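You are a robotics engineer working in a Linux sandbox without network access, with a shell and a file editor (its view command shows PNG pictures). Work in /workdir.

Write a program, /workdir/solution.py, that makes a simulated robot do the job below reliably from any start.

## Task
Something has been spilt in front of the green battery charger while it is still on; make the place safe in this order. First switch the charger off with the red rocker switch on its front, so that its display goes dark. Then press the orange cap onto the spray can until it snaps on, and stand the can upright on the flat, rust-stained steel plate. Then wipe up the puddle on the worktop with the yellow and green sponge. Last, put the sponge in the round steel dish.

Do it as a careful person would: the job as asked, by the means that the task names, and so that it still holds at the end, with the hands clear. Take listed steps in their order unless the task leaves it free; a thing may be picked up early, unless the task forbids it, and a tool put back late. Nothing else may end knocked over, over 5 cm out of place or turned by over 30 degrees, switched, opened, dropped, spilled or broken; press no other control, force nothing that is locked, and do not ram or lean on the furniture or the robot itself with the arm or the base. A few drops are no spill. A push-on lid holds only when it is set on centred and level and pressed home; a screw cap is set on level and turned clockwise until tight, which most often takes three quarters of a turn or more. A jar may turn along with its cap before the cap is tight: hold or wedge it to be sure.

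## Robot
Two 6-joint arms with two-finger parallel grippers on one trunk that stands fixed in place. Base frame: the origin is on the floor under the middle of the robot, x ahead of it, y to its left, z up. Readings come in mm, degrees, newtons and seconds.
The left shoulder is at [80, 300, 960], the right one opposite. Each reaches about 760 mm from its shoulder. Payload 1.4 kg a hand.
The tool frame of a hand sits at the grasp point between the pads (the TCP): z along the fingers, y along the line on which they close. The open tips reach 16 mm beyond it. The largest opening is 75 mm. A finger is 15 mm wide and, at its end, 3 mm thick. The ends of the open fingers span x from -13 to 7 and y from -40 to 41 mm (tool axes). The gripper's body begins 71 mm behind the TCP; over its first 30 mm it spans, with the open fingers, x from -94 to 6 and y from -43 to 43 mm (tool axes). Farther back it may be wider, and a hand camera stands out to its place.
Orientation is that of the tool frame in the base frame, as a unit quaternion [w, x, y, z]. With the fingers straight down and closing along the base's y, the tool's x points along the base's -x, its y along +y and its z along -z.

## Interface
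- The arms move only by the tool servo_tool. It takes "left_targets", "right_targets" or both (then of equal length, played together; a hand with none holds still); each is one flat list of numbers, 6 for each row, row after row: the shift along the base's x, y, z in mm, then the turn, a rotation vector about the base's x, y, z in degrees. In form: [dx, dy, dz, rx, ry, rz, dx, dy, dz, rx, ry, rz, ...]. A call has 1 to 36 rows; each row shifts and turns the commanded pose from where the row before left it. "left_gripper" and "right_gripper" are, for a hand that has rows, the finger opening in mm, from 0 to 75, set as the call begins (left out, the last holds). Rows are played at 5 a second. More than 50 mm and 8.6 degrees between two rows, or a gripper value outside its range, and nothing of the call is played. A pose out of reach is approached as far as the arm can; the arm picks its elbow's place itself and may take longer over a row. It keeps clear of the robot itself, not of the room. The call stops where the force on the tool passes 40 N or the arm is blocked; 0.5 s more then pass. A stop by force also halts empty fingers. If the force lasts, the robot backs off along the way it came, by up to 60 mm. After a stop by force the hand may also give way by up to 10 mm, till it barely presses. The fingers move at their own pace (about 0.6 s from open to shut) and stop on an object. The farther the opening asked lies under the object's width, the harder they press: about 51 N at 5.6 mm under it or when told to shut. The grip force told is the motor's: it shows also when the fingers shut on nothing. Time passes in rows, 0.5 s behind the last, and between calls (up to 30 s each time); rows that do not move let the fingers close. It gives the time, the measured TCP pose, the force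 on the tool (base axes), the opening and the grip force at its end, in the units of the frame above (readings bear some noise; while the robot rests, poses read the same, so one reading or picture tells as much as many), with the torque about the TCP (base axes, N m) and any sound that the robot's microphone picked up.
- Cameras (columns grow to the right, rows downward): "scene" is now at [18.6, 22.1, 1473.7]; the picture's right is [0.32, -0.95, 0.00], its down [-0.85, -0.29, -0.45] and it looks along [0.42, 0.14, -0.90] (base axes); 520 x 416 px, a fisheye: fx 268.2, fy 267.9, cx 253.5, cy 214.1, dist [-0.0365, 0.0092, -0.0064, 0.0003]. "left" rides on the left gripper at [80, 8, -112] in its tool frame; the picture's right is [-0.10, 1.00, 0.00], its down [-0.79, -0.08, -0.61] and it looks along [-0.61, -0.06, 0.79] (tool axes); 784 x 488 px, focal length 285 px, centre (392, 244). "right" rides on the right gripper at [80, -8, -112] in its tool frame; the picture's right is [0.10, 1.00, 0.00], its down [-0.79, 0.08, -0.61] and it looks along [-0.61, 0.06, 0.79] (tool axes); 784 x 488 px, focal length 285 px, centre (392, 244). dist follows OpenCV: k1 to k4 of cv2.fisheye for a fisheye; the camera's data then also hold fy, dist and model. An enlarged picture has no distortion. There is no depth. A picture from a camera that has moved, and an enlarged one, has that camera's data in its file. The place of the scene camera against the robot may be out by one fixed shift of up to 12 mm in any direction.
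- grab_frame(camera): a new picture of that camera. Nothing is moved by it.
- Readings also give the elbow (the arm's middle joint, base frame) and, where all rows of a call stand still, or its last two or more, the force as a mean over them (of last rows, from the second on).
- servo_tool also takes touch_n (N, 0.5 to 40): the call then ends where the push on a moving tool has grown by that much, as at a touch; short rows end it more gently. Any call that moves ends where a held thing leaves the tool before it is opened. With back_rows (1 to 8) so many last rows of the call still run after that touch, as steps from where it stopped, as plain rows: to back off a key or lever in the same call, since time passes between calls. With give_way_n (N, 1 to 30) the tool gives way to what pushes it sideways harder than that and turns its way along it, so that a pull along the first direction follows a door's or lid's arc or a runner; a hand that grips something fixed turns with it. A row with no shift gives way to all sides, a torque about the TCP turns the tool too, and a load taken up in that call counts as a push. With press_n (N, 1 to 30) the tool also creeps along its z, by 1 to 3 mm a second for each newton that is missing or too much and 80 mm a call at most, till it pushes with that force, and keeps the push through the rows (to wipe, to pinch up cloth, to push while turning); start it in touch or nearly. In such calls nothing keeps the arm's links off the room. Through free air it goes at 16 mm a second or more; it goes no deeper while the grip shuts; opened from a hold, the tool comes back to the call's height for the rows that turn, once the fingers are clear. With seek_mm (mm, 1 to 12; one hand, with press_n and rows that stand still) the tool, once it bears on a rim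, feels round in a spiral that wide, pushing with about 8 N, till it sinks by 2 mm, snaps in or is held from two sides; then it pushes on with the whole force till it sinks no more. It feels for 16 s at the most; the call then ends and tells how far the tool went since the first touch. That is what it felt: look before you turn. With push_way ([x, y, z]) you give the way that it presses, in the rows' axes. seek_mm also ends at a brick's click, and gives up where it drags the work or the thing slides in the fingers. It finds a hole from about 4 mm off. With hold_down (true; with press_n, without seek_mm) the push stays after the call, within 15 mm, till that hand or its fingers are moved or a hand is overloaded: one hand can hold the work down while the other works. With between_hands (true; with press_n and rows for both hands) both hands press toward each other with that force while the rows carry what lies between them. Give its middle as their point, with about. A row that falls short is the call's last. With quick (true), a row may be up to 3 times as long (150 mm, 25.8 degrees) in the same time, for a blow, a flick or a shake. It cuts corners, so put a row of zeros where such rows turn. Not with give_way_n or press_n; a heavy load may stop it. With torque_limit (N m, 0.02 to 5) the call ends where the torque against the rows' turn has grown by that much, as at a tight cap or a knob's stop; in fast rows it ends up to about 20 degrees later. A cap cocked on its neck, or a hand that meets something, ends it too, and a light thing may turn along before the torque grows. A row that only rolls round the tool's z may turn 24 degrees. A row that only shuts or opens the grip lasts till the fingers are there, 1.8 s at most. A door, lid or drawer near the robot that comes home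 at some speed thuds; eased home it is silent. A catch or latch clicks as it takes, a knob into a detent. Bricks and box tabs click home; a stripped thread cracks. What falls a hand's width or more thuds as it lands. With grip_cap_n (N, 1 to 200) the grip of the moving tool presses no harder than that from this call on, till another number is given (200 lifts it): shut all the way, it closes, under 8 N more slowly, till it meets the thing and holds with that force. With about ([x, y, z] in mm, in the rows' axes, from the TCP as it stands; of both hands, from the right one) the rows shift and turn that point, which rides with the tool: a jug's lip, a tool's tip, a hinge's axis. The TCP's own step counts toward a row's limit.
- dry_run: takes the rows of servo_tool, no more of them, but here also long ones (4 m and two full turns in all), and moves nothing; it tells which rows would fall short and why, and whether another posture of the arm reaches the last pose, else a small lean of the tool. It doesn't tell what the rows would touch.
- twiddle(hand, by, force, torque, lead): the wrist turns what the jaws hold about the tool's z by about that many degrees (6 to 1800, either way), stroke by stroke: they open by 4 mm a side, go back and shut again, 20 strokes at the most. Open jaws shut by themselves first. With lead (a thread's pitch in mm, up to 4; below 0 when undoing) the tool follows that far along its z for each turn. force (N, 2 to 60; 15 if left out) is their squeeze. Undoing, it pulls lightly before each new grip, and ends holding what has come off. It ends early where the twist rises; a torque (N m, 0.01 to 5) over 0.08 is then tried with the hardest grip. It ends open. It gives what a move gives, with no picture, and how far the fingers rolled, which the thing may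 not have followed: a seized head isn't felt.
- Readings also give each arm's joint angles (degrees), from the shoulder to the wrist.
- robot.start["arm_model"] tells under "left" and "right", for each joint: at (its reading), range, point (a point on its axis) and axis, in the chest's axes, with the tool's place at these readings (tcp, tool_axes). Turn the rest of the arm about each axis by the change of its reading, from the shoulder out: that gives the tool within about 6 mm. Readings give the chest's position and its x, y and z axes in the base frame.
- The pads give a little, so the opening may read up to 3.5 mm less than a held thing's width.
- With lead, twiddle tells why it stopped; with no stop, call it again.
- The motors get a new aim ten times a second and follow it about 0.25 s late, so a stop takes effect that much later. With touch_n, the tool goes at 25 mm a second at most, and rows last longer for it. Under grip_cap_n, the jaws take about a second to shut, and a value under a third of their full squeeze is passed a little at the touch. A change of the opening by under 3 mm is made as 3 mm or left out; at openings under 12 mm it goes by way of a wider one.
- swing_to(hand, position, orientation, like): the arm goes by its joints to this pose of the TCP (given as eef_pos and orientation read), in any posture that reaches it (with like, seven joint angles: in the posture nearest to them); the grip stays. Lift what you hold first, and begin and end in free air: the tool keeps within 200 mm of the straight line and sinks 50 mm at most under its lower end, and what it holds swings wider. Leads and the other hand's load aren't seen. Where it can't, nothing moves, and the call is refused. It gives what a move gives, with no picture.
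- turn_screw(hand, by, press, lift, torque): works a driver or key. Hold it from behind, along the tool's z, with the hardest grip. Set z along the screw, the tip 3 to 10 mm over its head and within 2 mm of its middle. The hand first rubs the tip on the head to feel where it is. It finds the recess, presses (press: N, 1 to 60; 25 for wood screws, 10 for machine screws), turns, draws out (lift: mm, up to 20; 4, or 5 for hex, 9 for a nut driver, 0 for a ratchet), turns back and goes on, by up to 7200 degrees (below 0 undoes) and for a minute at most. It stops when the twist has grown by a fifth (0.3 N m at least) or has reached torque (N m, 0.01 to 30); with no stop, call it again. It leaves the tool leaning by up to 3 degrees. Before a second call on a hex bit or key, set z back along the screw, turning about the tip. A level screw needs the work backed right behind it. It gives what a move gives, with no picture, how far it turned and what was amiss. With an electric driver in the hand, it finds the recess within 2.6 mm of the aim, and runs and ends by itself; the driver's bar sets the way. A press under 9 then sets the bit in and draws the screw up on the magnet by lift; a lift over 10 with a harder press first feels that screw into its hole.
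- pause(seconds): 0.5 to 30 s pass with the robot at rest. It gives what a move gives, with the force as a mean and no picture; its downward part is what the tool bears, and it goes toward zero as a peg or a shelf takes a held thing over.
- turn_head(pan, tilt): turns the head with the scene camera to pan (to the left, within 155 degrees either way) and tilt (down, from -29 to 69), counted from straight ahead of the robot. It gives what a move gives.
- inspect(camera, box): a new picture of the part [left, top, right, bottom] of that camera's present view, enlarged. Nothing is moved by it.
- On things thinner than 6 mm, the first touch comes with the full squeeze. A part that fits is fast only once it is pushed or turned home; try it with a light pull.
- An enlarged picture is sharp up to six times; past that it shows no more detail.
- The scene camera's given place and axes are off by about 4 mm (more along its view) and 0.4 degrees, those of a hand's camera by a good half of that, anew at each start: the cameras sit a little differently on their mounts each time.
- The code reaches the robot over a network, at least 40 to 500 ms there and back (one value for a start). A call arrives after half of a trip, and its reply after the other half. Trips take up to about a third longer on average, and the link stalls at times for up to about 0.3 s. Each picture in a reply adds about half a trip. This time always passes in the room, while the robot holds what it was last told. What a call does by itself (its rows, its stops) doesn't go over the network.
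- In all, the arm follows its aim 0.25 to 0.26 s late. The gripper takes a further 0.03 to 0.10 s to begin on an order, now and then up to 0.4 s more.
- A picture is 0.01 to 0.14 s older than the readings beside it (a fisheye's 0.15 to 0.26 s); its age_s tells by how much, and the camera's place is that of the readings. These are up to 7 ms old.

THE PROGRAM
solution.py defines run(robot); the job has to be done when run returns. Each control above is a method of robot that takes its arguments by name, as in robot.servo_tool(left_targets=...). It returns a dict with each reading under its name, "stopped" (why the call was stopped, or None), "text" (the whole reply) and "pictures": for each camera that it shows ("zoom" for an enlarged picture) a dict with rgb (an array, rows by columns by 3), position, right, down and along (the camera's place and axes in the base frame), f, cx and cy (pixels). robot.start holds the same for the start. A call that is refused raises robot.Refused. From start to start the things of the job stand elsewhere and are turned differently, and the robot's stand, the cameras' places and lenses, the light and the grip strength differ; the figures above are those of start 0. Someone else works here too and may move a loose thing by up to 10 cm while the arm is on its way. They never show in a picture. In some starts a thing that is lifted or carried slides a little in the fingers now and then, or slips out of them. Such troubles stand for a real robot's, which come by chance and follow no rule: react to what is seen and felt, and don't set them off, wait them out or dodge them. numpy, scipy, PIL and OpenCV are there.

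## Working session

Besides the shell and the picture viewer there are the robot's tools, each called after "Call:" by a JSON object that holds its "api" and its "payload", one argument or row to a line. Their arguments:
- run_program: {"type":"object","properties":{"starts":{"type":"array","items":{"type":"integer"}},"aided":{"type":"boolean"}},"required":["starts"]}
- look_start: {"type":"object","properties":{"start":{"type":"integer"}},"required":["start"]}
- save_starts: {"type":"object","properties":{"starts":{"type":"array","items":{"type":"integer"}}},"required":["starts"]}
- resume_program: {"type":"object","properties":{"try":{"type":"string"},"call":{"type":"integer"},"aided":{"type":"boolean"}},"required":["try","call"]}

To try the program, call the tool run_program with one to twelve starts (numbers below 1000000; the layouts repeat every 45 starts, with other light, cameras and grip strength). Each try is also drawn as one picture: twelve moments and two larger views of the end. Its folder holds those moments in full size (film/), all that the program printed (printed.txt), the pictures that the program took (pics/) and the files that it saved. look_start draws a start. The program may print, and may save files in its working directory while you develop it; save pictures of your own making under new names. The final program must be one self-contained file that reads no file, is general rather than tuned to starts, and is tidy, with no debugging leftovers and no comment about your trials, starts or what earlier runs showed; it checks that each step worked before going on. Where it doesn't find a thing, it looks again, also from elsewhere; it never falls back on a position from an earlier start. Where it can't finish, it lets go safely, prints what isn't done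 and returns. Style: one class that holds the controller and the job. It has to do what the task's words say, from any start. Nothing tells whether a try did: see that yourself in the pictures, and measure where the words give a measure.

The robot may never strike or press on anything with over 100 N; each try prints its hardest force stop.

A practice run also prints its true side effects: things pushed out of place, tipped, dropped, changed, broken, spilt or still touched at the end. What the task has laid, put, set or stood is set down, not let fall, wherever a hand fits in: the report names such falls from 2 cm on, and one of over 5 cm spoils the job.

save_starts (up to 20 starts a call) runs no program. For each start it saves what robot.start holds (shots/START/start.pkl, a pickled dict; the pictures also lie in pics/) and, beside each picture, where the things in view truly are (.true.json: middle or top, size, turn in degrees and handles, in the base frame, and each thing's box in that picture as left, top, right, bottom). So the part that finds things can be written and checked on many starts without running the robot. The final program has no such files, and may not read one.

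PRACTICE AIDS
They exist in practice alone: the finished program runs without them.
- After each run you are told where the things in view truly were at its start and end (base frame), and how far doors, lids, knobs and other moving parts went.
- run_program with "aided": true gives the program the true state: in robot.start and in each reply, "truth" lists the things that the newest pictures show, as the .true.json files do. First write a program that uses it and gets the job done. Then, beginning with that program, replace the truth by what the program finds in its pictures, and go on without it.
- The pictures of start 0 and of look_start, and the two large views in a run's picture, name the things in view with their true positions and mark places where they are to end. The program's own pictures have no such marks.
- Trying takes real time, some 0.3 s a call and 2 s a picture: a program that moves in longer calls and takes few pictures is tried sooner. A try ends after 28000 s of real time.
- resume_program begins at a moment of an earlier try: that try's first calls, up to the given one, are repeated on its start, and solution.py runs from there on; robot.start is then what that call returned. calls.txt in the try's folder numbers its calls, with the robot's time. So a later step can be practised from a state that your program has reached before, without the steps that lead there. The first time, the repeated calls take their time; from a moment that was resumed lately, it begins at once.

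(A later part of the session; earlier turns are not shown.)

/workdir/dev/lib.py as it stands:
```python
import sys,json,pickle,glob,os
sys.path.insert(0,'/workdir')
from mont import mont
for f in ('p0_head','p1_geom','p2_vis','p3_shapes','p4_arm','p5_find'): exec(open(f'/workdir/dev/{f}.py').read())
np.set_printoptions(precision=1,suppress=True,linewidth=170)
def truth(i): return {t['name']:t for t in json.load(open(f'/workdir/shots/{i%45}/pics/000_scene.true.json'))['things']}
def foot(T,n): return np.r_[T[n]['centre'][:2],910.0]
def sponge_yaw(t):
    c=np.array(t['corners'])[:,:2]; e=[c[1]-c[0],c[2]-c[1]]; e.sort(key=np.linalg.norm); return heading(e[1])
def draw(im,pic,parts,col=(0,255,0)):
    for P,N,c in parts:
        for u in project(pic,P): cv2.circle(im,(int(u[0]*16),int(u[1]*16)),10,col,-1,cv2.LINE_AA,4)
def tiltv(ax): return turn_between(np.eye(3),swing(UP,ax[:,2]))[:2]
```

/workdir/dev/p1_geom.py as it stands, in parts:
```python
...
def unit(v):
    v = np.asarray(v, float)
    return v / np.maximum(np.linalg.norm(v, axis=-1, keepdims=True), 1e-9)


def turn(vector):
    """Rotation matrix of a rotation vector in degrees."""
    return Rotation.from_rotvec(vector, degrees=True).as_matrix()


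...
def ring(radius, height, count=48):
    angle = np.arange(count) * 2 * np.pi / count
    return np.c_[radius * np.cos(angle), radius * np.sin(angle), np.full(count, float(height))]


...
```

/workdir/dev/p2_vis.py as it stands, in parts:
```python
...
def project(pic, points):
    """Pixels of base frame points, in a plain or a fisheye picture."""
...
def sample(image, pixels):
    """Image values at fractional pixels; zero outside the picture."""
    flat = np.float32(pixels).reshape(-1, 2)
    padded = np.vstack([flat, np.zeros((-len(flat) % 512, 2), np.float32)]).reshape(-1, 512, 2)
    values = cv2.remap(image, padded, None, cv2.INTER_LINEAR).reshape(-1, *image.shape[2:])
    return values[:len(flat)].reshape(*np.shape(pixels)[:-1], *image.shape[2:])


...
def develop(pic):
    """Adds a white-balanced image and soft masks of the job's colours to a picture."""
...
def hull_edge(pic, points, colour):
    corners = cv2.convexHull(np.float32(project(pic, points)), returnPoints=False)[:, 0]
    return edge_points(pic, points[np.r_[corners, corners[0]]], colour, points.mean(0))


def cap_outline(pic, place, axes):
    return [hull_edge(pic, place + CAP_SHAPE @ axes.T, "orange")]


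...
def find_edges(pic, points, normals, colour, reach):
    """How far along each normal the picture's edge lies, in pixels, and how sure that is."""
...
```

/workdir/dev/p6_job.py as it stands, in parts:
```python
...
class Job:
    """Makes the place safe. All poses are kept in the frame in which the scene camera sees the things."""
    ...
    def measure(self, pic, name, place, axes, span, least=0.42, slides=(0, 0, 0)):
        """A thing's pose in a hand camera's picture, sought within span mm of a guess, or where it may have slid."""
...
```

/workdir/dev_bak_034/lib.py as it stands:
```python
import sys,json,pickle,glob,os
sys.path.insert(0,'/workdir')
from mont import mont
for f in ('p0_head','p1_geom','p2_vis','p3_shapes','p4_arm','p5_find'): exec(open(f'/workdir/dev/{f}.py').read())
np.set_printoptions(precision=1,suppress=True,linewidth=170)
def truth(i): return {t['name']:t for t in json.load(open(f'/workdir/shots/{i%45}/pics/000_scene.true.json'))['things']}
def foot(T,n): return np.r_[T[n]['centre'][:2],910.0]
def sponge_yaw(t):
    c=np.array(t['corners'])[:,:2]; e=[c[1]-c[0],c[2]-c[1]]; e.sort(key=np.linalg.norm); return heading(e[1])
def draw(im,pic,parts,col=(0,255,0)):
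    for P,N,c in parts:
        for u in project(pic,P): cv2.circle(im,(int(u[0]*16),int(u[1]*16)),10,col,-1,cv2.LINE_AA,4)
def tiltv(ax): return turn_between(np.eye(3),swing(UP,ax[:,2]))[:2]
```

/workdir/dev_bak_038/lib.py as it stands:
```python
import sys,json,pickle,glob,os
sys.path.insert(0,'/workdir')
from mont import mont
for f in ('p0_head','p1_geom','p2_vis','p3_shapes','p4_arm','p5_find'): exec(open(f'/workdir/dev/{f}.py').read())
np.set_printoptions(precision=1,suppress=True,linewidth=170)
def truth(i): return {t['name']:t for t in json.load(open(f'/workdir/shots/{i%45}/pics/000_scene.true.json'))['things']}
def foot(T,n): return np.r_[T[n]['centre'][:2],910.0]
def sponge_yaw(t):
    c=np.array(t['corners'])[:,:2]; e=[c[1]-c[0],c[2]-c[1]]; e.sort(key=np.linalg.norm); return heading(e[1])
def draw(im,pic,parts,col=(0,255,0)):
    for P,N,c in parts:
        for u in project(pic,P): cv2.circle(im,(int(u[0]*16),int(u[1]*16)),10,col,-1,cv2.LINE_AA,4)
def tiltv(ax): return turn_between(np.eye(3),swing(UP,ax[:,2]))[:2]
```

View /workdir/v/m1.png

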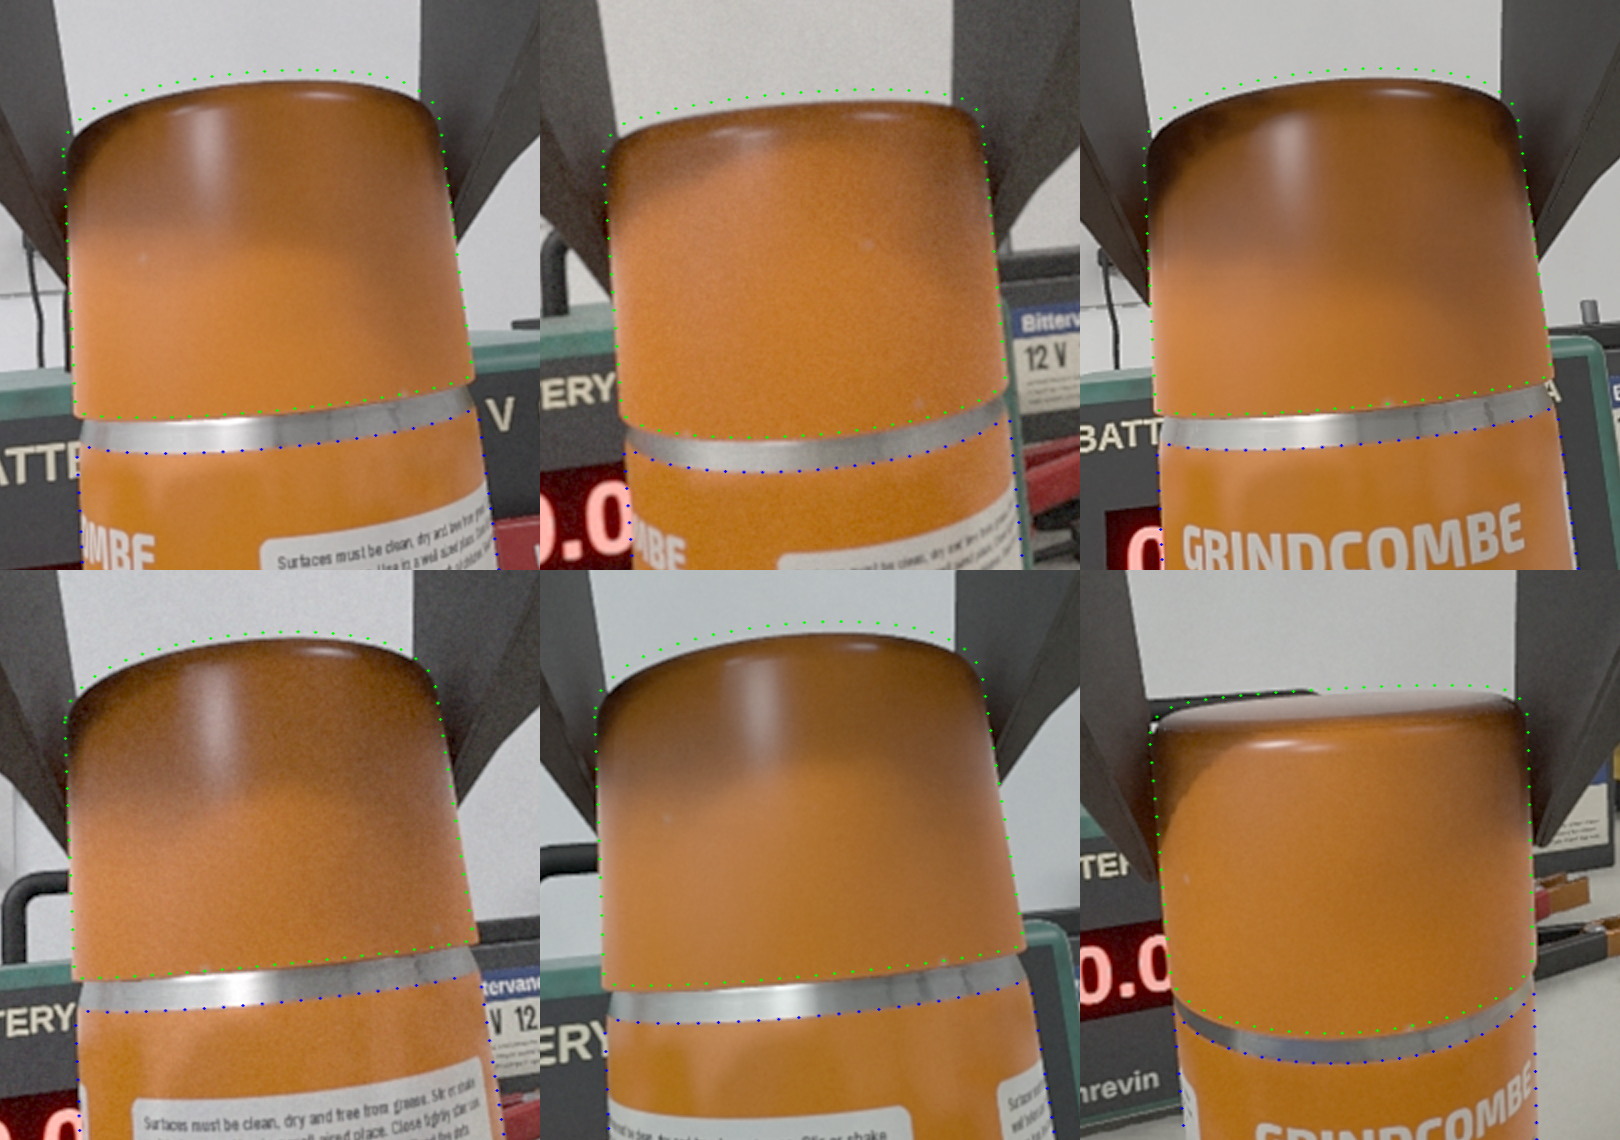

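```bash
cd /workdir; cat > dev/capcal.py <<'E'
exec(open('dev/lib.py').read()); exec(open('dev/p6_job.py').read())
from scipy.optimize import least_squares
def shape(rb,rt,rc,H):
    return np.vstack([ring(rb,0,144)]+[ring(rt-rc+rc*np.cos(a),H-rc+rc*np.sin(a),144) for a in np.radians([0,15,30,45,60,75,90])])
D=[]
for f in sorted(glob.glob('runs/048_start*/post*.pkl')):
    pic,(p,a),can,hand,l,c=pickle.load(open(f,'rb'))
    if l['centre'][2]-c['centre'][2]>73 or '146' in f: continue
    pic=develop(pic); cp,ca=Job.measure(None,pic,'can',*can,12,0.5); D.append((f,pic,cp,ca))
x=np.array([32.5,31.5,4.6,44.5,130.3]); 
off=np.zeros((len(D),6))
def pose(i,x,o):
    f,pic,cp,ca=D[i]; return cp+x[4]*ca[:,2]+o[:3], turn(o[3:])@ca
def sd(poly,pts):
    poly=np.float32(poly).reshape(-1,1,2)
    a=poly[:,0].astype(float); b=np.roll(a,-1,0); e=b-a; n=unit(e@[[0,1],[-1,0]]); n*=np.sign(np.sum(n*(a-a.mean(0)),1))[:,None]
    return np.max(np.einsum('pkc,kc->pk',pts[:,None]-a,n),1)
for it in range(5):
    E=[]
    for i,(f,pic,cp,ca) in enumerate(D):
        p,a=pose(i,x,off[i]); P,N,c=hull_edge(pic,p+shape(*x[:4])@a.T,'orange'); px=pic['f']/np.linalg.norm(p-pic['position'])
        m,s=find_edges(pic,P,N,c,max([2,1.5,1,1,1][it]*px,2.5)); E.append((project(pic,P)+m[:,None]*N,s,px))
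    def res(v):
        x=v[:5]; o=v[5:].reshape(-1,6); r=[]
        S=shape(*x[:4])
        for i,(U,s,px) in enumerate(E):
            p,a=pose(i,x,o[i]); u=project(D[i][1],p+S@a.T); h=cv2.convexHull(np.float32(u),returnPoints=False)[:,0]
            a_=u[h]; e=np.roll(a_,-1,0)-a_; n=unit(e@[[0,1],[-1,0]]); n*=np.sign(np.sum(n*(a_-a_.mean(0)),1))[:,None]
            r.append(np.sqrt(s)*np.max(np.einsum('pkc,kc->pk',U[:,None]-a_,n),1)/px)
        return np.r_[np.concatenate(r),(o*[1,1,2,1,1,1]*0.4).ravel()]
    sol=least_squares(res,np.r_[x,off.ravel()],loss='soft_l1',f_scale=0.3,diff_step=None,x_scale=1,max_nfev=15)
    x=sol.x[:5]; off=sol.x[5:].reshape(-1,6); print(np.round(x,2).tolist(),sol.cost)
print(off)
E
python3 dev/capcal.py
```

```text
[32.39, 31.62, 5.01, 44.57, 129.92] 23.661413780085734
[32.39, 31.65, 5.01, 44.56, 129.92] 18.7895140425994
[32.38, 31.67, 5.01, 44.56, 129.92] 13.765713687004022
[32.38, 31.67, 5.01, 44.56, 129.92] 13.847665967725145
[32.38, 31.67, 5.01, 44.56, 129.92] 13.835925949617097
[[-0.1 -0.  -0.2  0.2  0.5 -0. ]
 [-0.1  0.1 -0.2  0.3  0.5 -0. ]
 [-0.1  0.   0.1  0.2  0.1 -0. ]
 [-0.2 -0.1 -0.3  0.3  0.6  0. ]
 [ 0.4 -0.2  0.6 -0.2 -1.3  0. ]
 [ 0.1  0.  -0.   0.1 -0.2 -0. ]
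 [ 0.1  0.1 -0.   0.3  0.2 -0. ]
 [-0.1 -0.1 -0.1  0.4  0.2  0. ]
 [-0.8  0.   0.4  0.1 -0.5  0. ]]
```

```bash
cd /workdir; cat > dev/capset.py <<'E'
import glob,re,pickle
S=[]
for run in sorted(glob.glob('runs/0[34][0-9]_start*')):
    if int(run[5:8])<36: continue
    try: L=open(run+'/log.txt').read().split('\n')
    except: continue
    seq=[]; free=[]
    for l in L:
        m=re.match(r'(fit\d+_cap) (\S+)',l)
        if m and m[2] in('cap_can/take_cap','snap_cap/align_cap'): seq.append(m[1])
        elif m and m[2]=='take_cap/sight':
            free.append(m[1])
            if seq: break
        if re.match(r't\d+ \S*press n',l) and seq: break
    if len(seq)>=4: S.append((run,free[-3:],seq))
pickle.dump(S,open('dev/capset.pkl','wb')); print(len(S))
E
python3 dev/capset.py
cat > dev/capev.py <<'E'
exec(open('dev/lib.py').read()); exec(open('dev/p6_job.py').read())
from multiprocessing import Pool
cv2.setNumThreads(1)
S=pickle.load(open('dev/capset.pkl','rb'))
exec(sys.argv[1] if len(sys.argv)>1 else '')
def cam(pic): return np.array(pic['position']),np.array([pic['right'],pic['down'],pic['along']]).T
_fit=fit; last=[0]
def fit(*a,**k):
    o=_fit(*a,**k); last[0]=o[2]; return o
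def one(s):
    run,free,seq=s; out=[]; held=None
    for t in free:
        pic,name,p,a,ar,kw=pickle.load(open(f'{run}/{t}.pkl','rb')); pic=develop(pic)
        try: Job.measure(None,pic,name,p,a,*ar,**kw)
        except RuntimeError: pass
    fs=last[0]
    for t in seq:
        pic,name,p,a,ar,kw=pickle.load(open(f'{run}/{t}.pkl','rb')); pic=develop(pic); c,R=cam(pic)
        if held is not None: p,a=c+R@held[0],R@held[1]
        try: p,a=METHOD(pic,p,a,held is None)
        except RuntimeError: pass
        held=R.T@(p-c),R.T@a
        out.append((R.T@(p+10*a[:,2]-c),R.T@a[:,2],last[0]))
    # in base axes of the last picture
    P=np.array([R@o[0] for o in out]); Z=np.degrees([R@o[1] for o in out])[:,:2]
    return run,P-np.median(P,0),Z-np.median(Z,0),[o[2] for o in out],fs
if 'METHOD' not in globals():
    def METHOD(pic,p,a,first): return Job.measure(None,pic,'cap',p,a,14)
with Pool(os.cpu_count()) as pool: R=pool.map(one,S)
pickle.dump(R,open('/tmp/capev.pkl','wb'))
for k,n in ((0,'lift'),(1,'view1'),(2,'view2'),(-1,'over')):
    P=np.array([r[1][k] for r in R]); Z=np.array([r[2][k] for r in R]); d=np.linalg.norm(P,axis=1); z=np.linalg.norm(Z,axis=1)
    print(n,'mean',P.mean(0),Z.mean(0),'sd',P.std(0),Z.std(0),'d 50/90/max',np.percentile(d,[50,90,100]),'tilt',np.percentile(z,[50,90,100]),'share %.2f %.2f'%tuple(np.percentile([r[3][k] for r in R],[10,50])))
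print('free share',np.percentile([r[4] for r in R],[0,10,50]).round(2).tolist())
E
nproc; time python3 dev/capev.py
cat > /tmp/ns.py <<'E'
CAP_SHAPE=np.vstack([ring(32.4,0,72)]+[ring(26.7+5*np.cos(a),39.6+5*np.sin(a),72) for a in np.radians([0,22,45,68,90])])
E
python3 dev/capev.py "exec(open('/tmp/ns.py').read())"
```

```text
66
2
lift mean [ 0.8 -0.1 -0.4] [-0.  -0.1] sd [1.3 0.7 0.6] [0.7 0.4] d 50/90/max [1.3 2.7 5.2] tilt [0.5 1.3 3. ] share 0.65 0.83
view1 mean [-0.2 -0.   0.2] [0. 0.] sd [0.7 0.4 0.2] [0.3 0.1] d 50/90/max [0.6 1.1 4.1] tilt [0.2 0.5 1.3] share 0.52 0.58
view2 mean [-0.3  0.   0.3] [-0.1  0.1] sd [0.7 0.3 0.3] [0.3 0.1] d 50/90/max [0.8 1.4 2.2] tilt [0.2 0.7 0.8] share 0.47 0.53
over mean [ 0.2 -0.1 -0.6] [0.3 0. ] sd [1.  0.5 0.9] [0.7 0.3] d 50/90/max [0.9 2.5 6.7] tilt [0.4 1.2 3.4] share 0.53 0.65
free share [0.53, 0.59, 0.83]
lift mean [-0.2  0.  -0. ] [-0.  0.] sd [0.8 0.4 0.4] [0.6 0.2] d 50/90/max [0.5 1.8 3.9] tilt [0.2 0.9 3.4] share 0.70 0.86
view1 mean [ 0.3 -0.1 -0. ] [ 0. -0.] sd [0.7 0.4 0.1] [0.1 0.1] d 50/90/max [0.1 0.6 3.5] tilt [0.1 0.3 0.4] share 0.54 0.60
view2 mean [ 0.5 -0.2 -0.1] [0.1 0. ] sd [0.9 0.5 0.1] [0.2 0.1] d 50/90/max [0.2 2.1 3.7] tilt [0.1 0.3 0.7] share 0.48 0.54
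over mean [-0.2  0.1 -0. ] [-0.1 -0. ] sd [0.5 0.2 0.7] [0.5 0.1] d 50/90/max [0.2 1.2 5.4] tilt [0.3 0.9 2. ] share 0.61 0.70
free share [0.53, 0.56, 0.85]
real	0m20.056s
user	0m34.595s
sys	0m1.790s
```

```bash
cd /workdir; cat > dev/capshow.py <<'E'
exec(open('dev/lib.py').read()); exec(open('dev/p6_job.py').read())
exec(sys.argv[1])
S={s[0]:s for s in pickle.load(open('dev/capset.pkl','rb'))}
R=pickle.load(open('/tmp/capev.pkl','rb'))
bad=sorted([(-np.linalg.norm(r[1][k])-np.linalg.norm(r[2][k]),r[0],k,r) for r in R for k in range(len(r[1]))],key=lambda b:b[0])[:12]
def cam(pic): return np.array(pic['position']),np.array([pic['right'],pic['down'],pic['along']]).T
if 'METHOD' not in globals():
    def METHOD(pic,p,a,first): return Job.measure(None,pic,'cap',p,a,14)
ims=[]
for b,run,k,r in bad:
    print(run,k,len(r[1]),r[1][k],r[2][k],np.round(r[3],2).tolist()); held=None
    for t in S[run][2][:k+1]:
        pic,name,p,a,ar,kw=pickle.load(open(f'{run}/{t}.pkl','rb')); pic=develop(pic); c,Q=cam(pic)
        if held is not None: p,a=c+Q@held[0],Q@held[1]
        try: p,a=METHOD(pic,p,a,held is None)
        except RuntimeError: pass
        held=Q.T@(p-c),Q.T@a
    im=np.uint8(255*(pic['rgb'][...,::-1]/255.)**0.7).copy(); draw(im,pic,cap_outline(pic,p,a))
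    u=np.int32(project(pic,p+22*a[:,2])); im=cv2.copyMakeBorder(im,300,300,300,300,0)
    ims.append(im[300+u[1]-190:300+u[1]+190,300+u[0]-200:300+u[0]+200][::-1,::-1])
cv2.imwrite('v/m1.png',np.vstack([np.hstack(ims[i:i+4]) for i in (0,4,8)]))
E
python3 dev/capshow.py "exec(open('/tmp/ns.py').read())"
```

```text
runs/045_start146 0 4 [ 2.1 -1.7 -2.8] [ 3.4 -0.6] [0.79, 0.56, 0.55, 0.6]
runs/048_start142 4 5 [-0.7  0.  -5.3] [-1.3  0.2] [0.8, 0.54, 0.51, 0.61, 0.68]
runs/045_start144 2 4 [ 3.1 -1.7 -0.2] [0.6 0.1] [0.86, 0.58, 0.51, 0.68]
runs/045_start142 2 5 [ 3.2 -1.7 -0.1] [0.3 0.4] [0.81, 0.5, 0.46, 0.58, 0.62]
runs/037_start9 2 4 [ 3.2 -1.7 -0.1] [0.3 0. ] [0.85, 0.57, 0.52, 0.6]
runs/048_start142 2 5 [ 3.2 -1.8 -0. ] [ 0.2 -0. ] [0.8, 0.54, 0.51, 0.61, 0.68]
runs/045_start142 1 5 [ 3.  -1.7 -0.1] [0.4 0. ] [0.81, 0.5, 0.46, 0.58, 0.62]
runs/048_start139 3 4 [-1.7  0.2  0. ] [ 2.  -0.2] [0.85, 0.58, 0.55, 0.7]
runs/038_start136 2 4 [ 3.2 -1.4 -0.2] [0.2 0. ] [0.86, 0.56, 0.48, 0.62]
runs/048_start142 1 5 [ 3.  -1.7  0. ] [0.1 0. ] [0.8, 0.54, 0.51, 0.61, 0.68]
runs/045_start147 0 4 [ 1.7 -0.9  0.5] [ 1.5 -0.1] [0.87, 0.54, 0.5, 0.71]
runs/045_start149 0 5 [ 1.4 -0.6 -0.2] [-1.6  1.2] [0.9, 0.61, 0.59, 0.86, 0.82]
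```

View /workdir/v/m1.png

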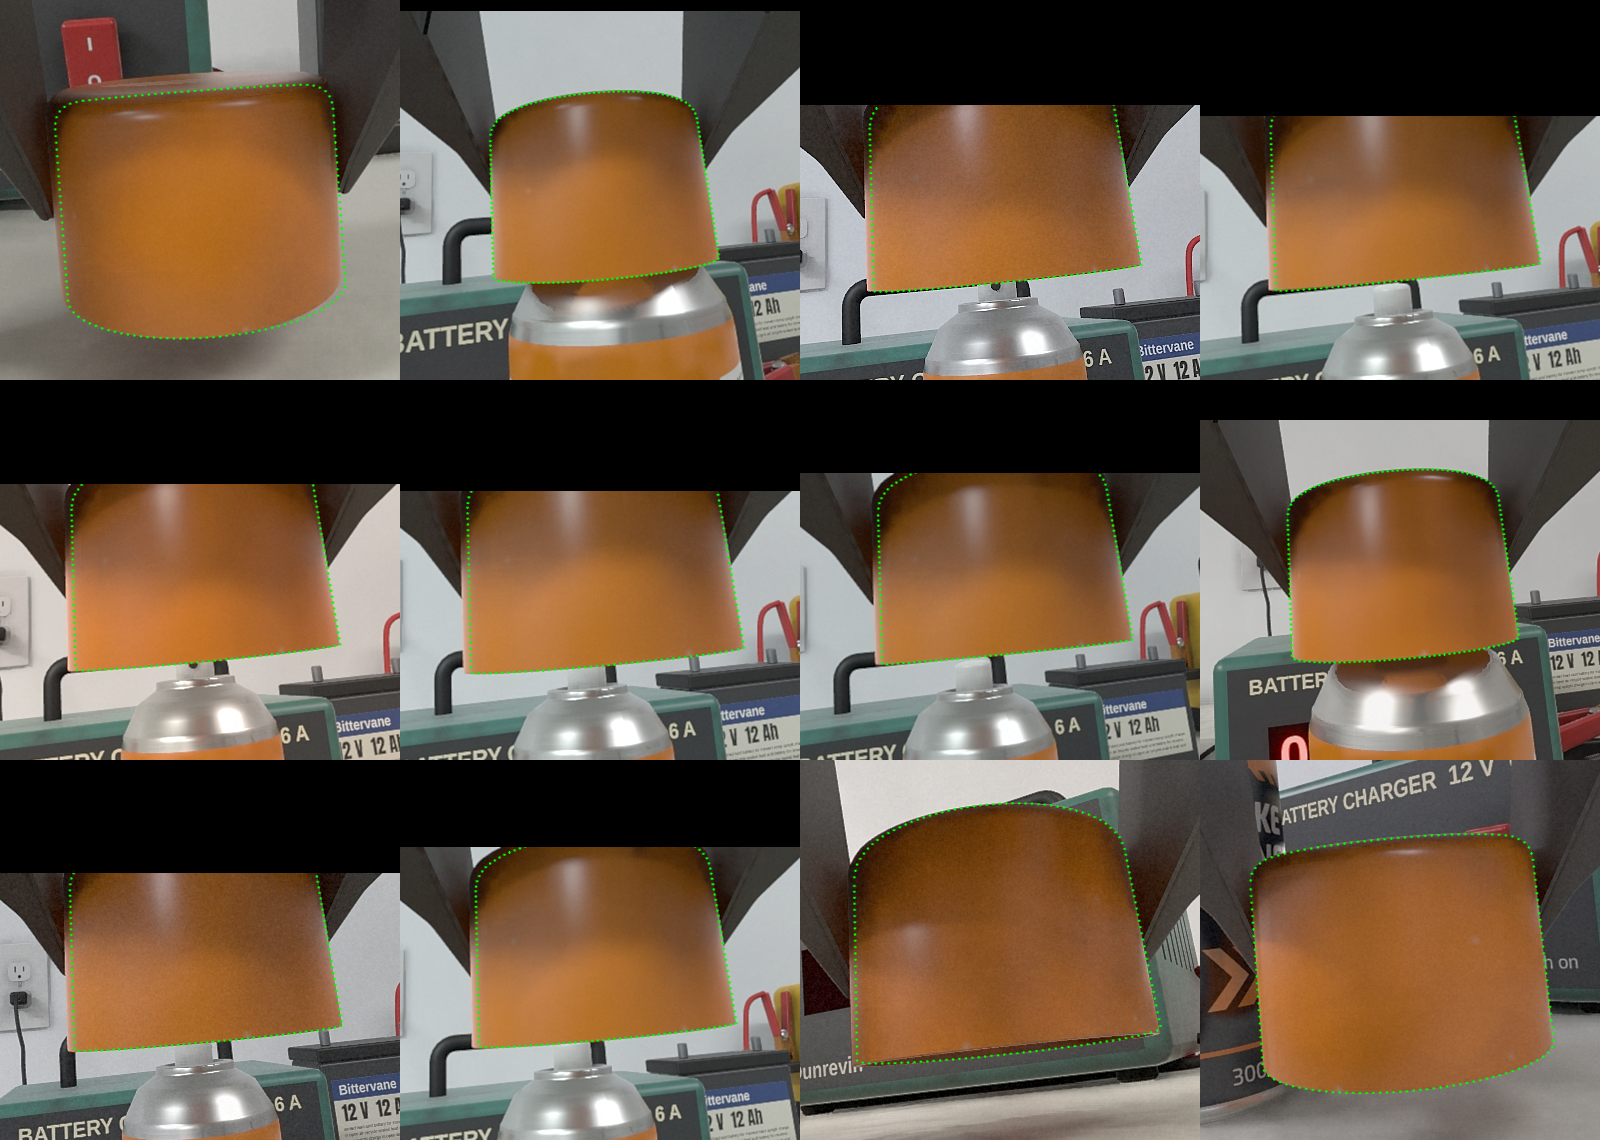

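```bash
cd /workdir; cat dev/p0_head.py; cat > /tmp/prof.py <<'E'
exec(open('dev/lib.py').read()); exec(open('dev/p6_job.py').read()); exec(open('/tmp/ns.py').read())
S={s[0]:s for s in pickle.load(open('dev/capset.pkl','rb'))}
np.set_printoptions(precision=2,linewidth=220)
for run,k in (('runs/045_start142',2),('runs/037_start9',2),('runs/045_start146',0)):
    pic,name,p,a,ar,kw=pickle.load(open(f'{run}/{S[run][2][k]}.pkl','rb')); pic=develop(pic)
    p,a=Job.measure(None,pic,'cap',p,a,14)
    P,N,c=cap_outline(pic,p,a)[0]; h=(P-p)@a[:,2]; px=pic['f']/np.linalg.norm(p-pic['position']); print(run,'px/mm',px)
    for sel in ((h>5)&(h<12)&(N[:,0]>0.8),(h>25)&(h<35)&(N[:,0]>0.8),(h>40)&(N[:,1]>0.9)):
        if not sel.any(): continue
        U=project(pic,P[sel])[:,None]+np.arange(-8,17,2)[:,None]*N[sel][:,None]
        s=sample(pic['image'],U).mean(0); hsv=cv2.cvtColor(s[None],cv2.COLOR_RGB2HSV)[0]
        print(' h',hsv[:,0].round(0)); print(' s',hsv[:,1]); print(' v',hsv[:,2]); print(' m',sample(pic['orange'],U).mean(0)); print()
E
python3 /tmp/prof.py
```

```text
"""Switches the charger off, caps the spray can and stands it on the plate, wipes up the puddle and stows the sponge.

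The scene camera finds the things. Close to each, the hand's own camera corrects the hand's pose. The arms are
soft, so a force is exerted by commanding the pose to which the joints would give way under it.
"""
import contextlib
import re

import cv2
import numpy as np
from scipy.ndimage import uniform_filter1d
from scipy.spatial.transform import Rotation

UP = np.array([0.0, 0.0, 1.0])
SIDE = {"left": 1.0, "right": -1.0}
HEAD_POSES = (0, 45), (20, 35), (-20, 35)

# From the wrist to the shoulder: N m per radian, and the degrees by which friction makes a joint trail.
JOINT_STIFFNESS = np.array([10, 10, 10, 80, 80, 80])
JOINT_LAG = np.array([0.25, 0.3, 0.45, 0.45, 0.4, 0.18])
BIAS_LIMIT = np.array([16, 16, 20, 3, 3, 3])

# The things' sizes in mm; heights count from the worktop.
WORKTOP = 910.0
CAP_RADIUS, CAP_HEIGHT, CAP_GRIP, CAP_SEAT = 32.0, 45.5, 29.0, 130.5
CAN_RADIUS, CAN_HEIGHT, BAND_TOP = 32.1, 162.0, 126.0
CAN_GRIP, CAN_LIFT, CAN_WEIGHT = 114.0, 27.0, 1.8
CHARGER_SIZE, ROCKER_PLACE = (150.0, 220.0, 132.0), np.array([-85.0, -60.0, 69.0])
PLATE_SIZE = (150.0, 110.0, 12.0)
SPONGE_SIZE, SPONGE_SEAM, SPONGE_GRIP = (94.0, 64.0, 32.0), 25.0, 21.0
DISH_RADIUS, DISH_HEIGHT, DISH_FLOOR = 74.0, 42.0, 14.0

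# Hue, its spread and the least saturation of each colour.
COLOURS = {"orange": (22, 12, 0.5), "red": (-2, 16, 0.4), "teal": (168, 26, 0.18),
           "green": (140, 52, 0.055), "yellow": (51, 16, 0.33), "wood": (29, 16, 0.45),
           "rust": (6, 20, 0.18), "steel": (225, 70, 0.035), "glow": (-10, 22, 0.15)}


runs/045_start142 px/mm 3.8743701070701366
 h [ 23.  23.  22.  21.  20.  19.  18.  16. 349. 216. 215. 217. 216.]
 s [0.76 0.74 0.71 0.67 0.6  0.53 0.44 0.25 0.04 0.04 0.05 0.05 0.05]
 v [0.67 0.67 0.68 0.68 0.7  0.71 0.73 0.74 0.7  0.7  0.71 0.71 0.71]
 m [1.   1.   1.   1.   0.81 0.26 0.   0.   0.   0.   0.   0.   0.  ]

 h [23. 23. 22. 22. 21. 21. 20. 19. 18. 18. 18. 18. 18.]
 s [0.8  0.8  0.8  0.79 0.79 0.77 0.68 0.72 0.92 0.94 0.93 0.86 0.78]
 v [0.29 0.26 0.24 0.21 0.18 0.14 0.12 0.11 0.09 0.09 0.09 0.09 0.09]
 m [1.   0.99 0.95 0.89 0.81 0.65 0.59 0.6  0.49 0.47 0.46 0.41 0.36]

 h [0. 0. 0. 0. 0. 0. 0. 0. 0. 0. 0. 0. 0.]
 s [0. 0. 0. 0. 0. 0. 0. 0. 0. 0. 0. 0. 0.]
 v [0. 0. 0. 0. 0. 0. 0. 0. 0. 0. 0. 0. 0.]
 m [0. 0. 0. 0. 0. 0. 0. 0. 0. 0. 0. 0. 0.]

runs/037_start9 px/mm 3.858506967167512
 h [ 24.  23.  23.  22.  21.  20.  20.  19.  18.  19. 194. 193. 191.]
 s [0.77 0.76 0.74 0.7  0.64 0.58 0.51 0.39 0.16 0.01 0.02 0.02 0.02]
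 v [0.75 0.75 0.75 0.75 0.76 0.78 0.79 0.82 0.81 0.76 0.76 0.76 0.76]
 m [1.   1.   1.   1.   0.99 0.67 0.15 0.   0.   0.   0.   0.   0.  ]

 h [22. 22. 21. 21. 21. 21. 21. 20. 19. 18. 18. 18. 19.]
 s [0.69 0.67 0.67 0.66 0.68 0.68 0.65 0.6  0.58 0.82 0.86 0.78 0.73]
 v [0.4  0.4  0.39 0.38 0.36 0.32 0.28 0.24 0.2  0.12 0.1  0.1  0.1 ]
 m [0.99 0.95 0.93 0.91 0.91 0.9  0.87 0.74 0.73 0.78 0.64 0.49 0.49]

 h [0. 0. 0. 0. 0. 0. 0. 0. 0. 0. 0. 0. 0.]
 s [0. 0. 0. 0. 0. 0. 0. 0. 0. 0. 0. 0. 0.]
 v [0. 0. 0. 0. 0. 0. 0. 0. 0. 0. 0. 0. 0.]
 m [0. 0. 0. 0. 0. 0. 0. 0. 0. 0. 0. 0. 0.]

runs/045_start146 px/mm 4.061742346819999
 h [ 21.  21.  20.  19.  18.  18.  17.  16.  13.   2. 222. 207. 229.]
 s [0.67 0.64 0.6  0.56 0.51 0.46 0.38 0.21 0.05 0.   0.   0.01 0.01]
 v [0.38 0.38 0.39 0.39 0.4  0.41 0.43 0.46 0.46 0.45 0.44 0.44 0.45]
 m [1.   1.   0.86 0.54 0.1  0.   0.   0.   0.   0.   0.   0.   0.  ]

 h [25. 25. 25. 24. 24. 22. 22. 21. 20. 17. 17. 18. 18.]
 s [0.88 0.88 0.88 0.87 0.86 0.85 0.85 0.79 0.8  0.93 0.91 0.86 0.79]
 v [0.31 0.29 0.28 0.25 0.22 0.18 0.15 0.13 0.11 0.09 0.09 0.09 0.09]
 m [1.   1.   1.   1.   1.   0.96 0.85 0.8  0.72 0.49 0.5  0.55 0.55]

 h [25. 24. 22. 20. 16. 12. 10.  9.  9.  8.  9. 10.  7.]
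 s [0.88 0.83 0.76 0.64 0.46 0.3  0.25 0.24 0.25 0.24 0.24 0.26 0.24]
 v [0.28 0.27 0.27 0.27 0.29 0.33 0.35 0.36 0.37 0.4  0.41 0.41 0.41]
 m [1.   1.   1.   0.83 0.25 0.07 0.01 0.   0.   0.01 0.02 0.21 0.16]
```

```bash
cd /workdir; for c in "(22,12,0.35)" "(20,15,0.25)" "(18,17,0.15)" "(18,17,0.1)"; do echo "== $c"; python3 dev/capev.py "exec(open('/tmp/ns.py').read())
COLOURS['faded']=$c
OUTLINES['cap']=lambda pic,p,a:[hull_edge(pic,p+CAP_SHAPE@a.T,'faded')]
import inspect
src=open('dev/p2_vis.py').read(); exec(src[src.index('def find_edges'):src.index('def fit(')].replace('\"orange\", \"red\"','\"orange\", \"red\", \"faded\"'))
"; done
```

```text
== (22,12,0.35)
lift mean [-0.1 -0.  -0. ] [-0.  0.] sd [0.5 0.1 0.2] [0.5 0.2] d 50/90/max [0.5 0.8 1.7] tilt [0.2 0.9 2. ] share 0.81 0.93
view1 mean [ 0. -0.  0.] [ 0. -0.] sd [0.1 0.  0.1] [0.1 0.1] d 50/90/max [0.1 0.2 0.5] tilt [0.1 0.3 0.4] share 0.60 0.67
view2 mean [ 0.1 -0.  -0. ] [0. 0.] sd [0.2 0.  0.1] [0.2 0.1] d 50/90/max [0.1 0.4 0.7] tilt [0.2 0.4 0.5] share 0.57 0.61
over mean [-0.1  0.  -0.1] [-0.1  0. ] sd [0.3 0.1 0.7] [0.7 0.3] d 50/90/max [0.2 0.4 5.5] tilt [0.3 0.7 4.5] share 0.67 0.76
free share [0.56, 0.83, 0.97]
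== (20,15,0.25)
lift mean [-0.1  0.  -0.1] [0.2 0. ] sd [0.5 0.1 0.5] [0.8 0.2] d 50/90/max [0.5 1.1 2.7] tilt [0.2 0.9 4.1] share 0.87 0.94
view1 mean [ 0.1 -0.   0. ] [-0. -0.] sd [0.1 0.  0.1] [0.1 0.1] d 50/90/max [0.1 0.2 0.5] tilt [0.1 0.3 0.4] share 0.60 0.67
view2 mean [ 0.1 -0.   0. ] [-0.  0.] sd [0.2 0.  0.1] [0.2 0.1] d 50/90/max [0.1 0.3 0.7] tilt [0.2 0.4 0.5] share 0.58 0.62
over mean [-0.1  0.  -0.1] [-0.1  0. ] sd [0.3 0.1 0.8] [0.8 0.3] d 50/90/max [0.2 0.4 5.5] tilt [0.3 0.9 5.3] share 0.65 0.75
free share [0.6, 0.85, 0.99]
== (18,17,0.15)
lift mean [-0.2  0.  -0. ] [-0.1  0. ] sd [0.5 0.1 0.2] [0.5 0.2] d 50/90/max [0.5 0.7 1.5] tilt [0.2 0.8 2.1] share 0.87 0.93
view1 mean [ 0.1 -0.   0. ] [-0. -0.] sd [0.1 0.  0.1] [0.1 0.1] d 50/90/max [0.1 0.2 0.5] tilt [0.1 0.3 0.4] share 0.60 0.66
view2 mean [ 0.1 -0.  -0. ] [0. 0.] sd [0.2 0.  0.1] [0.2 0.1] d 50/90/max [0.1 0.3 0.7] tilt [0.1 0.4 0.5] share 0.58 0.61
over mean [-0.2  0.  -0.1] [-0. -0.] sd [0.3 0.1 0.8] [0.6 0.1] d 50/90/max [0.2 0.4 5.5] tilt [0.3 0.9 2.1] share 0.65 0.75
free share [0.58, 0.91, 0.98]
== (18,17,0.1)
lift mean [-0.2  0.   0. ] [-0.1  0.1] sd [0.5 0.1 0.2] [0.4 0.2] d 50/90/max [0.5 0.7 1.6] tilt [0.2 0.8 2.1] share 0.83 0.91
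view1 mean [ 0.1 -0.   0. ] [-0. -0.] sd [0.1 0.  0.1] [0.1 0.1] d 50/90/max [0.1 0.2 0.5] tilt [0.1 0.2 0.4] share 0.59 0.65
view2 mean [ 0.1 -0.  -0. ] [0. 0.] sd [0.2 0.  0.1] [0.2 0.1] d 50/90/max [0.1 0.3 0.7] tilt [0.1 0.3 0.5] share 0.57 0.61
over mean [-0.2  0.  -0.1] [ 0. -0.] sd [0.4 0.1 0.8] [0.7 0.2] d 50/90/max [0.2 0.4 5.5] tilt [0.3 1.1 3.4] share 0.66 0.74
free share [0.58, 0.9, 0.97]
```

```bash
cd /workdir; cat dev/p5_find.py; ls dev
```

```text
# ---------------------------------------------------------------- finding things from above

def pixels_for(pic, area):
    """How many pixels an area in square mm covers at the worktop's distance."""
    return area * (pic["f"] / 850) ** 2


def in_work_area(points):
    return (points[..., 0] > 330) & (points[..., 0] < 900) & (np.abs(points[..., 1]) < 620)


def standing(pic, colour, area, height):
    """For each patch of a colour in the work area, its points put at a height over the worktop."""
    patches = [at_height(pic, blob, WORKTOP + height) - height * UP
               for blob in blobs(pic[colour], pixels_for(pic, area))]
    return [patch for patch in patches if in_work_area(patch.mean(0))][:6]


def fit_standing(pic, outline, place, yaw=0.0, span=20, turns=0.01):
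    steps, slack = np.arange(-span, span + 1, 2.5), (20, 20, 3, 0.01, 0.01, turns)
    found, axes, share = fit(pic, outline, place, turn([0, 0, yaw]), grid(steps, steps, [0]), slack)
    return at_height(pic, project(pic, found), place[2]), axes, share * (abs(found[2] - place[2]) < 35)


def coverage(pic, colour, points):
    return float(np.mean(sample(pic[colour], project(pic, points))))


def best_of(fits, least):
    """The best borne out of some fits that lie in the work area, if it is good enough."""
    return max((found for found in fits if found[2] >= least and in_work_area(found[0])),
               key=lambda found: found[2], default=None)


def spot_cap(pic, outline=cap_outline, height=0.0):
    patches = standing(pic, "orange", 1200, height + CAP_HEIGHT / 2)
    fits, inside = [fit_standing(pic, outline, patch.mean(0)) for patch in patches], height * UP + 0.9 * CAP_SHAPE
    return best_of([found for found in fits if coverage(pic, "orange", found[0] + inside) > 0.8], 0.6)


def spot_capped_can(pic):
    return spot_cap(pic, capped_can_outline, CAP_SEAT)


def spot_can(pic):
    fits = []
    for patch in standing(pic, "orange", 120, BAND_TOP - 8):
        back = unit((patch.mean(0) - pic["position"]) * [1, 1, 0])
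        found = fit_standing(pic, can_outline, patch.mean(0) + 20 * back, span=30)
        front = found[0] - CAN_RADIUS * back
        dome, belly = (np.linspace(*ends, 12)[:, None] * UP + front for ends in ((134, 150), (30, 85)))
        if coverage(pic, "orange", dome) < 0.3 and coverage(pic, "orange", belly) < 0.5:
            fits.append(found)
    return best_of(fits, 0.5)


def spot_charger(pic):
    fits = [fit_standing(pic, charger_outline, np.median(patch, 0), span=40, turns=15)
            for patch in standing(pic, "teal", 5000, CHARGER_SIZE[2])]
    return best_of(fits, 0.25)


def spot_sponge(pic):
    fits = []
    for patch in standing(pic, "green", 1500, SPONGE_SIZE[2]):
        middle, size, angle = cv2.minAreaRect(np.float32(patch[:, :2]))
        yaw = angle + 90 * (size[1] > size[0])
        fits.append(fit_standing(pic, sponge_outline, np.array([*middle, WORKTOP]), yaw, turns=15))
    return best_of(fits, 0.55)


def from_above(pic, layer, height, cell):
    """A layer of the picture as a map of a level plane, and the map's points."""
    ahead, aside = np.arange(330, 900, cell), np.arange(-640, 640, cell)
    points = grid(ahead, aside, [WORKTOP + height]).reshape(len(ahead), len(aside), 3)
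    pixels = project(pic, points)
    return sample(pic[layer], pixels), points, in_picture(pic, pixels, 3)


def spot_plate(pic):
    """The plate is the rectangle of its size that is best filled with steel and rust, with none round it."""
    metal, points, _ = from_above(pic, "plate", PLATE_SIZE[2], 3.0)
    rust = cv2.morphologyEx(from_above(pic, "rust", PLATE_SIZE[2], 3.0)[0], cv2.MORPH_OPEN, np.ones((3, 3)))
    stained = np.minimum(cv2.blur(rust, (33, 33)) / 0.04, 1)
    cells, guesses = 3 * grid(np.arange(-37, 38), np.arange(-37, 38), [0]), []
    for yaw in range(-90, 90, 6):
        beyond = np.max(np.abs(cells @ turn([0, 0, yaw]))[:, :2] - np.array(PLATE_SIZE[:2]) / 2, 1).reshape(75, 75)
        border, margin = (beyond < 0) & (beyond > -25), (beyond > 3) & (beyond < 18)
        votes = stained * cv2.filter2D(metal, -1, np.float32(border / border.sum() - margin / margin.sum()))
        best = np.unravel_index(np.argmax(votes), votes.shape)
        guesses.append((float(votes[best]), yaw, points[best] - PLATE_SIZE[2] * UP))
    vote, yaw, place = max(guesses, key=lambda guess: guess[0])
    place, axes, share = fit_standing(pic, plate_outline, place, yaw, span=5, turns=5)
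    return best_of([(place, axes, (vote + share) / 2)], 0.35)


def circle_votes(pic, radius, height):
    """For each point of the worktop, the share of a circle over it along which there is an edge."""
    value, points, seen = from_above(pic, "value", height, 1.5)
    seen = np.uint8(seen & (from_above(pic, "sponge", height, 1.5)[0] < 0.5))
    slope = [cv2.Sobel(np.log(value + 0.05), cv2.CV_32F, *way) / 8 for way in ((0, 1), (1, 0))]
    strength = np.hypot(*slope) + 1e-6
    weight = np.minimum(strength / 0.04, 1) * cv2.erode(seen, np.ones((5, 5))) / strength ** 2
    x, y = np.mgrid[-55:56, -55:56] * 1.5
    rim = np.exp(-0.5 * ((np.hypot(x, y) - radius) / 1.5) ** 2) / np.maximum(x * x + y * y, 1)
    rim /= np.sum(rim * (x * x + y * y))
    pairs = (slope[0] ** 2 - slope[1] ** 2, x * x - y * y), (2 * slope[0] * slope[1], 2 * x * y)
    return sum(cv2.filter2D(np.float32(weight * a), -1, np.float32(rim * b), borderType=cv2.BORDER_CONSTANT)
               for a, b in pairs), points - height * UP


def spot_dish(pic):
    """The dish is the one place with edges all round the circles of its rim and its floor, and grey metal inside."""
    rim, points = circle_votes(pic, DISH_RADIUS, DISH_HEIGHT)
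    votes = 0.55 * rim + 0.45 * circle_votes(pic, DISH_RADIUS - 8.5, DISH_FLOOR - 4)[0]
    best = np.unravel_index(np.argmax(rim * (votes > 0.9 * votes.max())), votes.shape)
    inside = points[best] + ring(30, DISH_HEIGHT)
    if coverage(pic, "saturation", inside) > 0.3 and coverage(pic, "sponge", inside) < 0.2:
        return None
    return best_of([(points[best], np.eye(3), float(votes[best]))], 0.43)


def spot_edge(pic):
    """How far ahead the worktop begins: where the wooden front gives way to the pale top."""
    wood, points, seen = from_above(pic, "wood", 0, 2.0)
    wood = cv2.blur(wood, (1, 9))
    drop = (wood[:-10] - wood[10:]) * seen[:-10] * seen[10:] * (points[:-10, :, 0] < 600)
    drop = drop.sum(1) / max(seen.sum(1).max(), 1)
    return float(points[np.argmax(drop) + 5, 0, 0]) if drop.max() > 0.3 else None


def wet_points(pic, obstacles):
    """The patches of the worktop, as lists of points, that are bluer than the dry top round them."""
    image, points, free = from_above(pic, "image", 0, 1.5)
    free[free] = in_sight(pic["position"], points[free], obstacles, 8)
    red, green, blue = np.log(cv2.blur(image, (3, 3)) + 0.02).transpose(2, 0, 1)
    free &= np.abs(green - np.median(green[free])) < 0.6
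    bluer, greener = (tint - np.median(tint[free]) for tint in ((green + blue) / 2 - red, green - red))
    wet = np.float32(free & (bluer > 0.07) & (greener > 0.04))
    return [points[blob[:, 1], blob[:, 0]] for blob in blobs(cv2.morphologyEx(wet, cv2.MORPH_OPEN, np.ones((2, 2))), 8)]


an1.py
an10.py
an11.py
an12.py
an13.py
an14.py
an15.py
an16.py
an17.py
an18.py
an19.py
an2.py
an20.py
an21.py
an22.py
an23.py
an24.py
an25.py
an26.py
an27.py
an28.py
an29.py
an3.py
an30.py
an31.py
an32.py
an33.py
an34.py
an35.py
an4.py
an40.py
an41.py
an42.py
an43.py
an44.py
an45.py
an46.py
an47.py
an48.py
an48b.py
an48c.py
an49.py
an5.py
an50.py
an51.py
an6.py
an7.py
an8.py
an9.py
base.py
build.sh
capcal.py
capev.py
capset.pkl
capset.py
capshow.py
dbg.py
e1.py
e10.py
e2.py
e3.py
e4.py
e5.py
e6.py
e7.py
e8.py
e9.py
ed.py
fake.py
lib.py
old_p6.py
p0_head.py
p1_geom.py
p2_old.py
p2_vis.py
p3_shapes.py
p4_arm.py
p5_find.py
p5_old.py
p6_job.py
probe.py
show.py
sim.py
soft.py
sum.py
```

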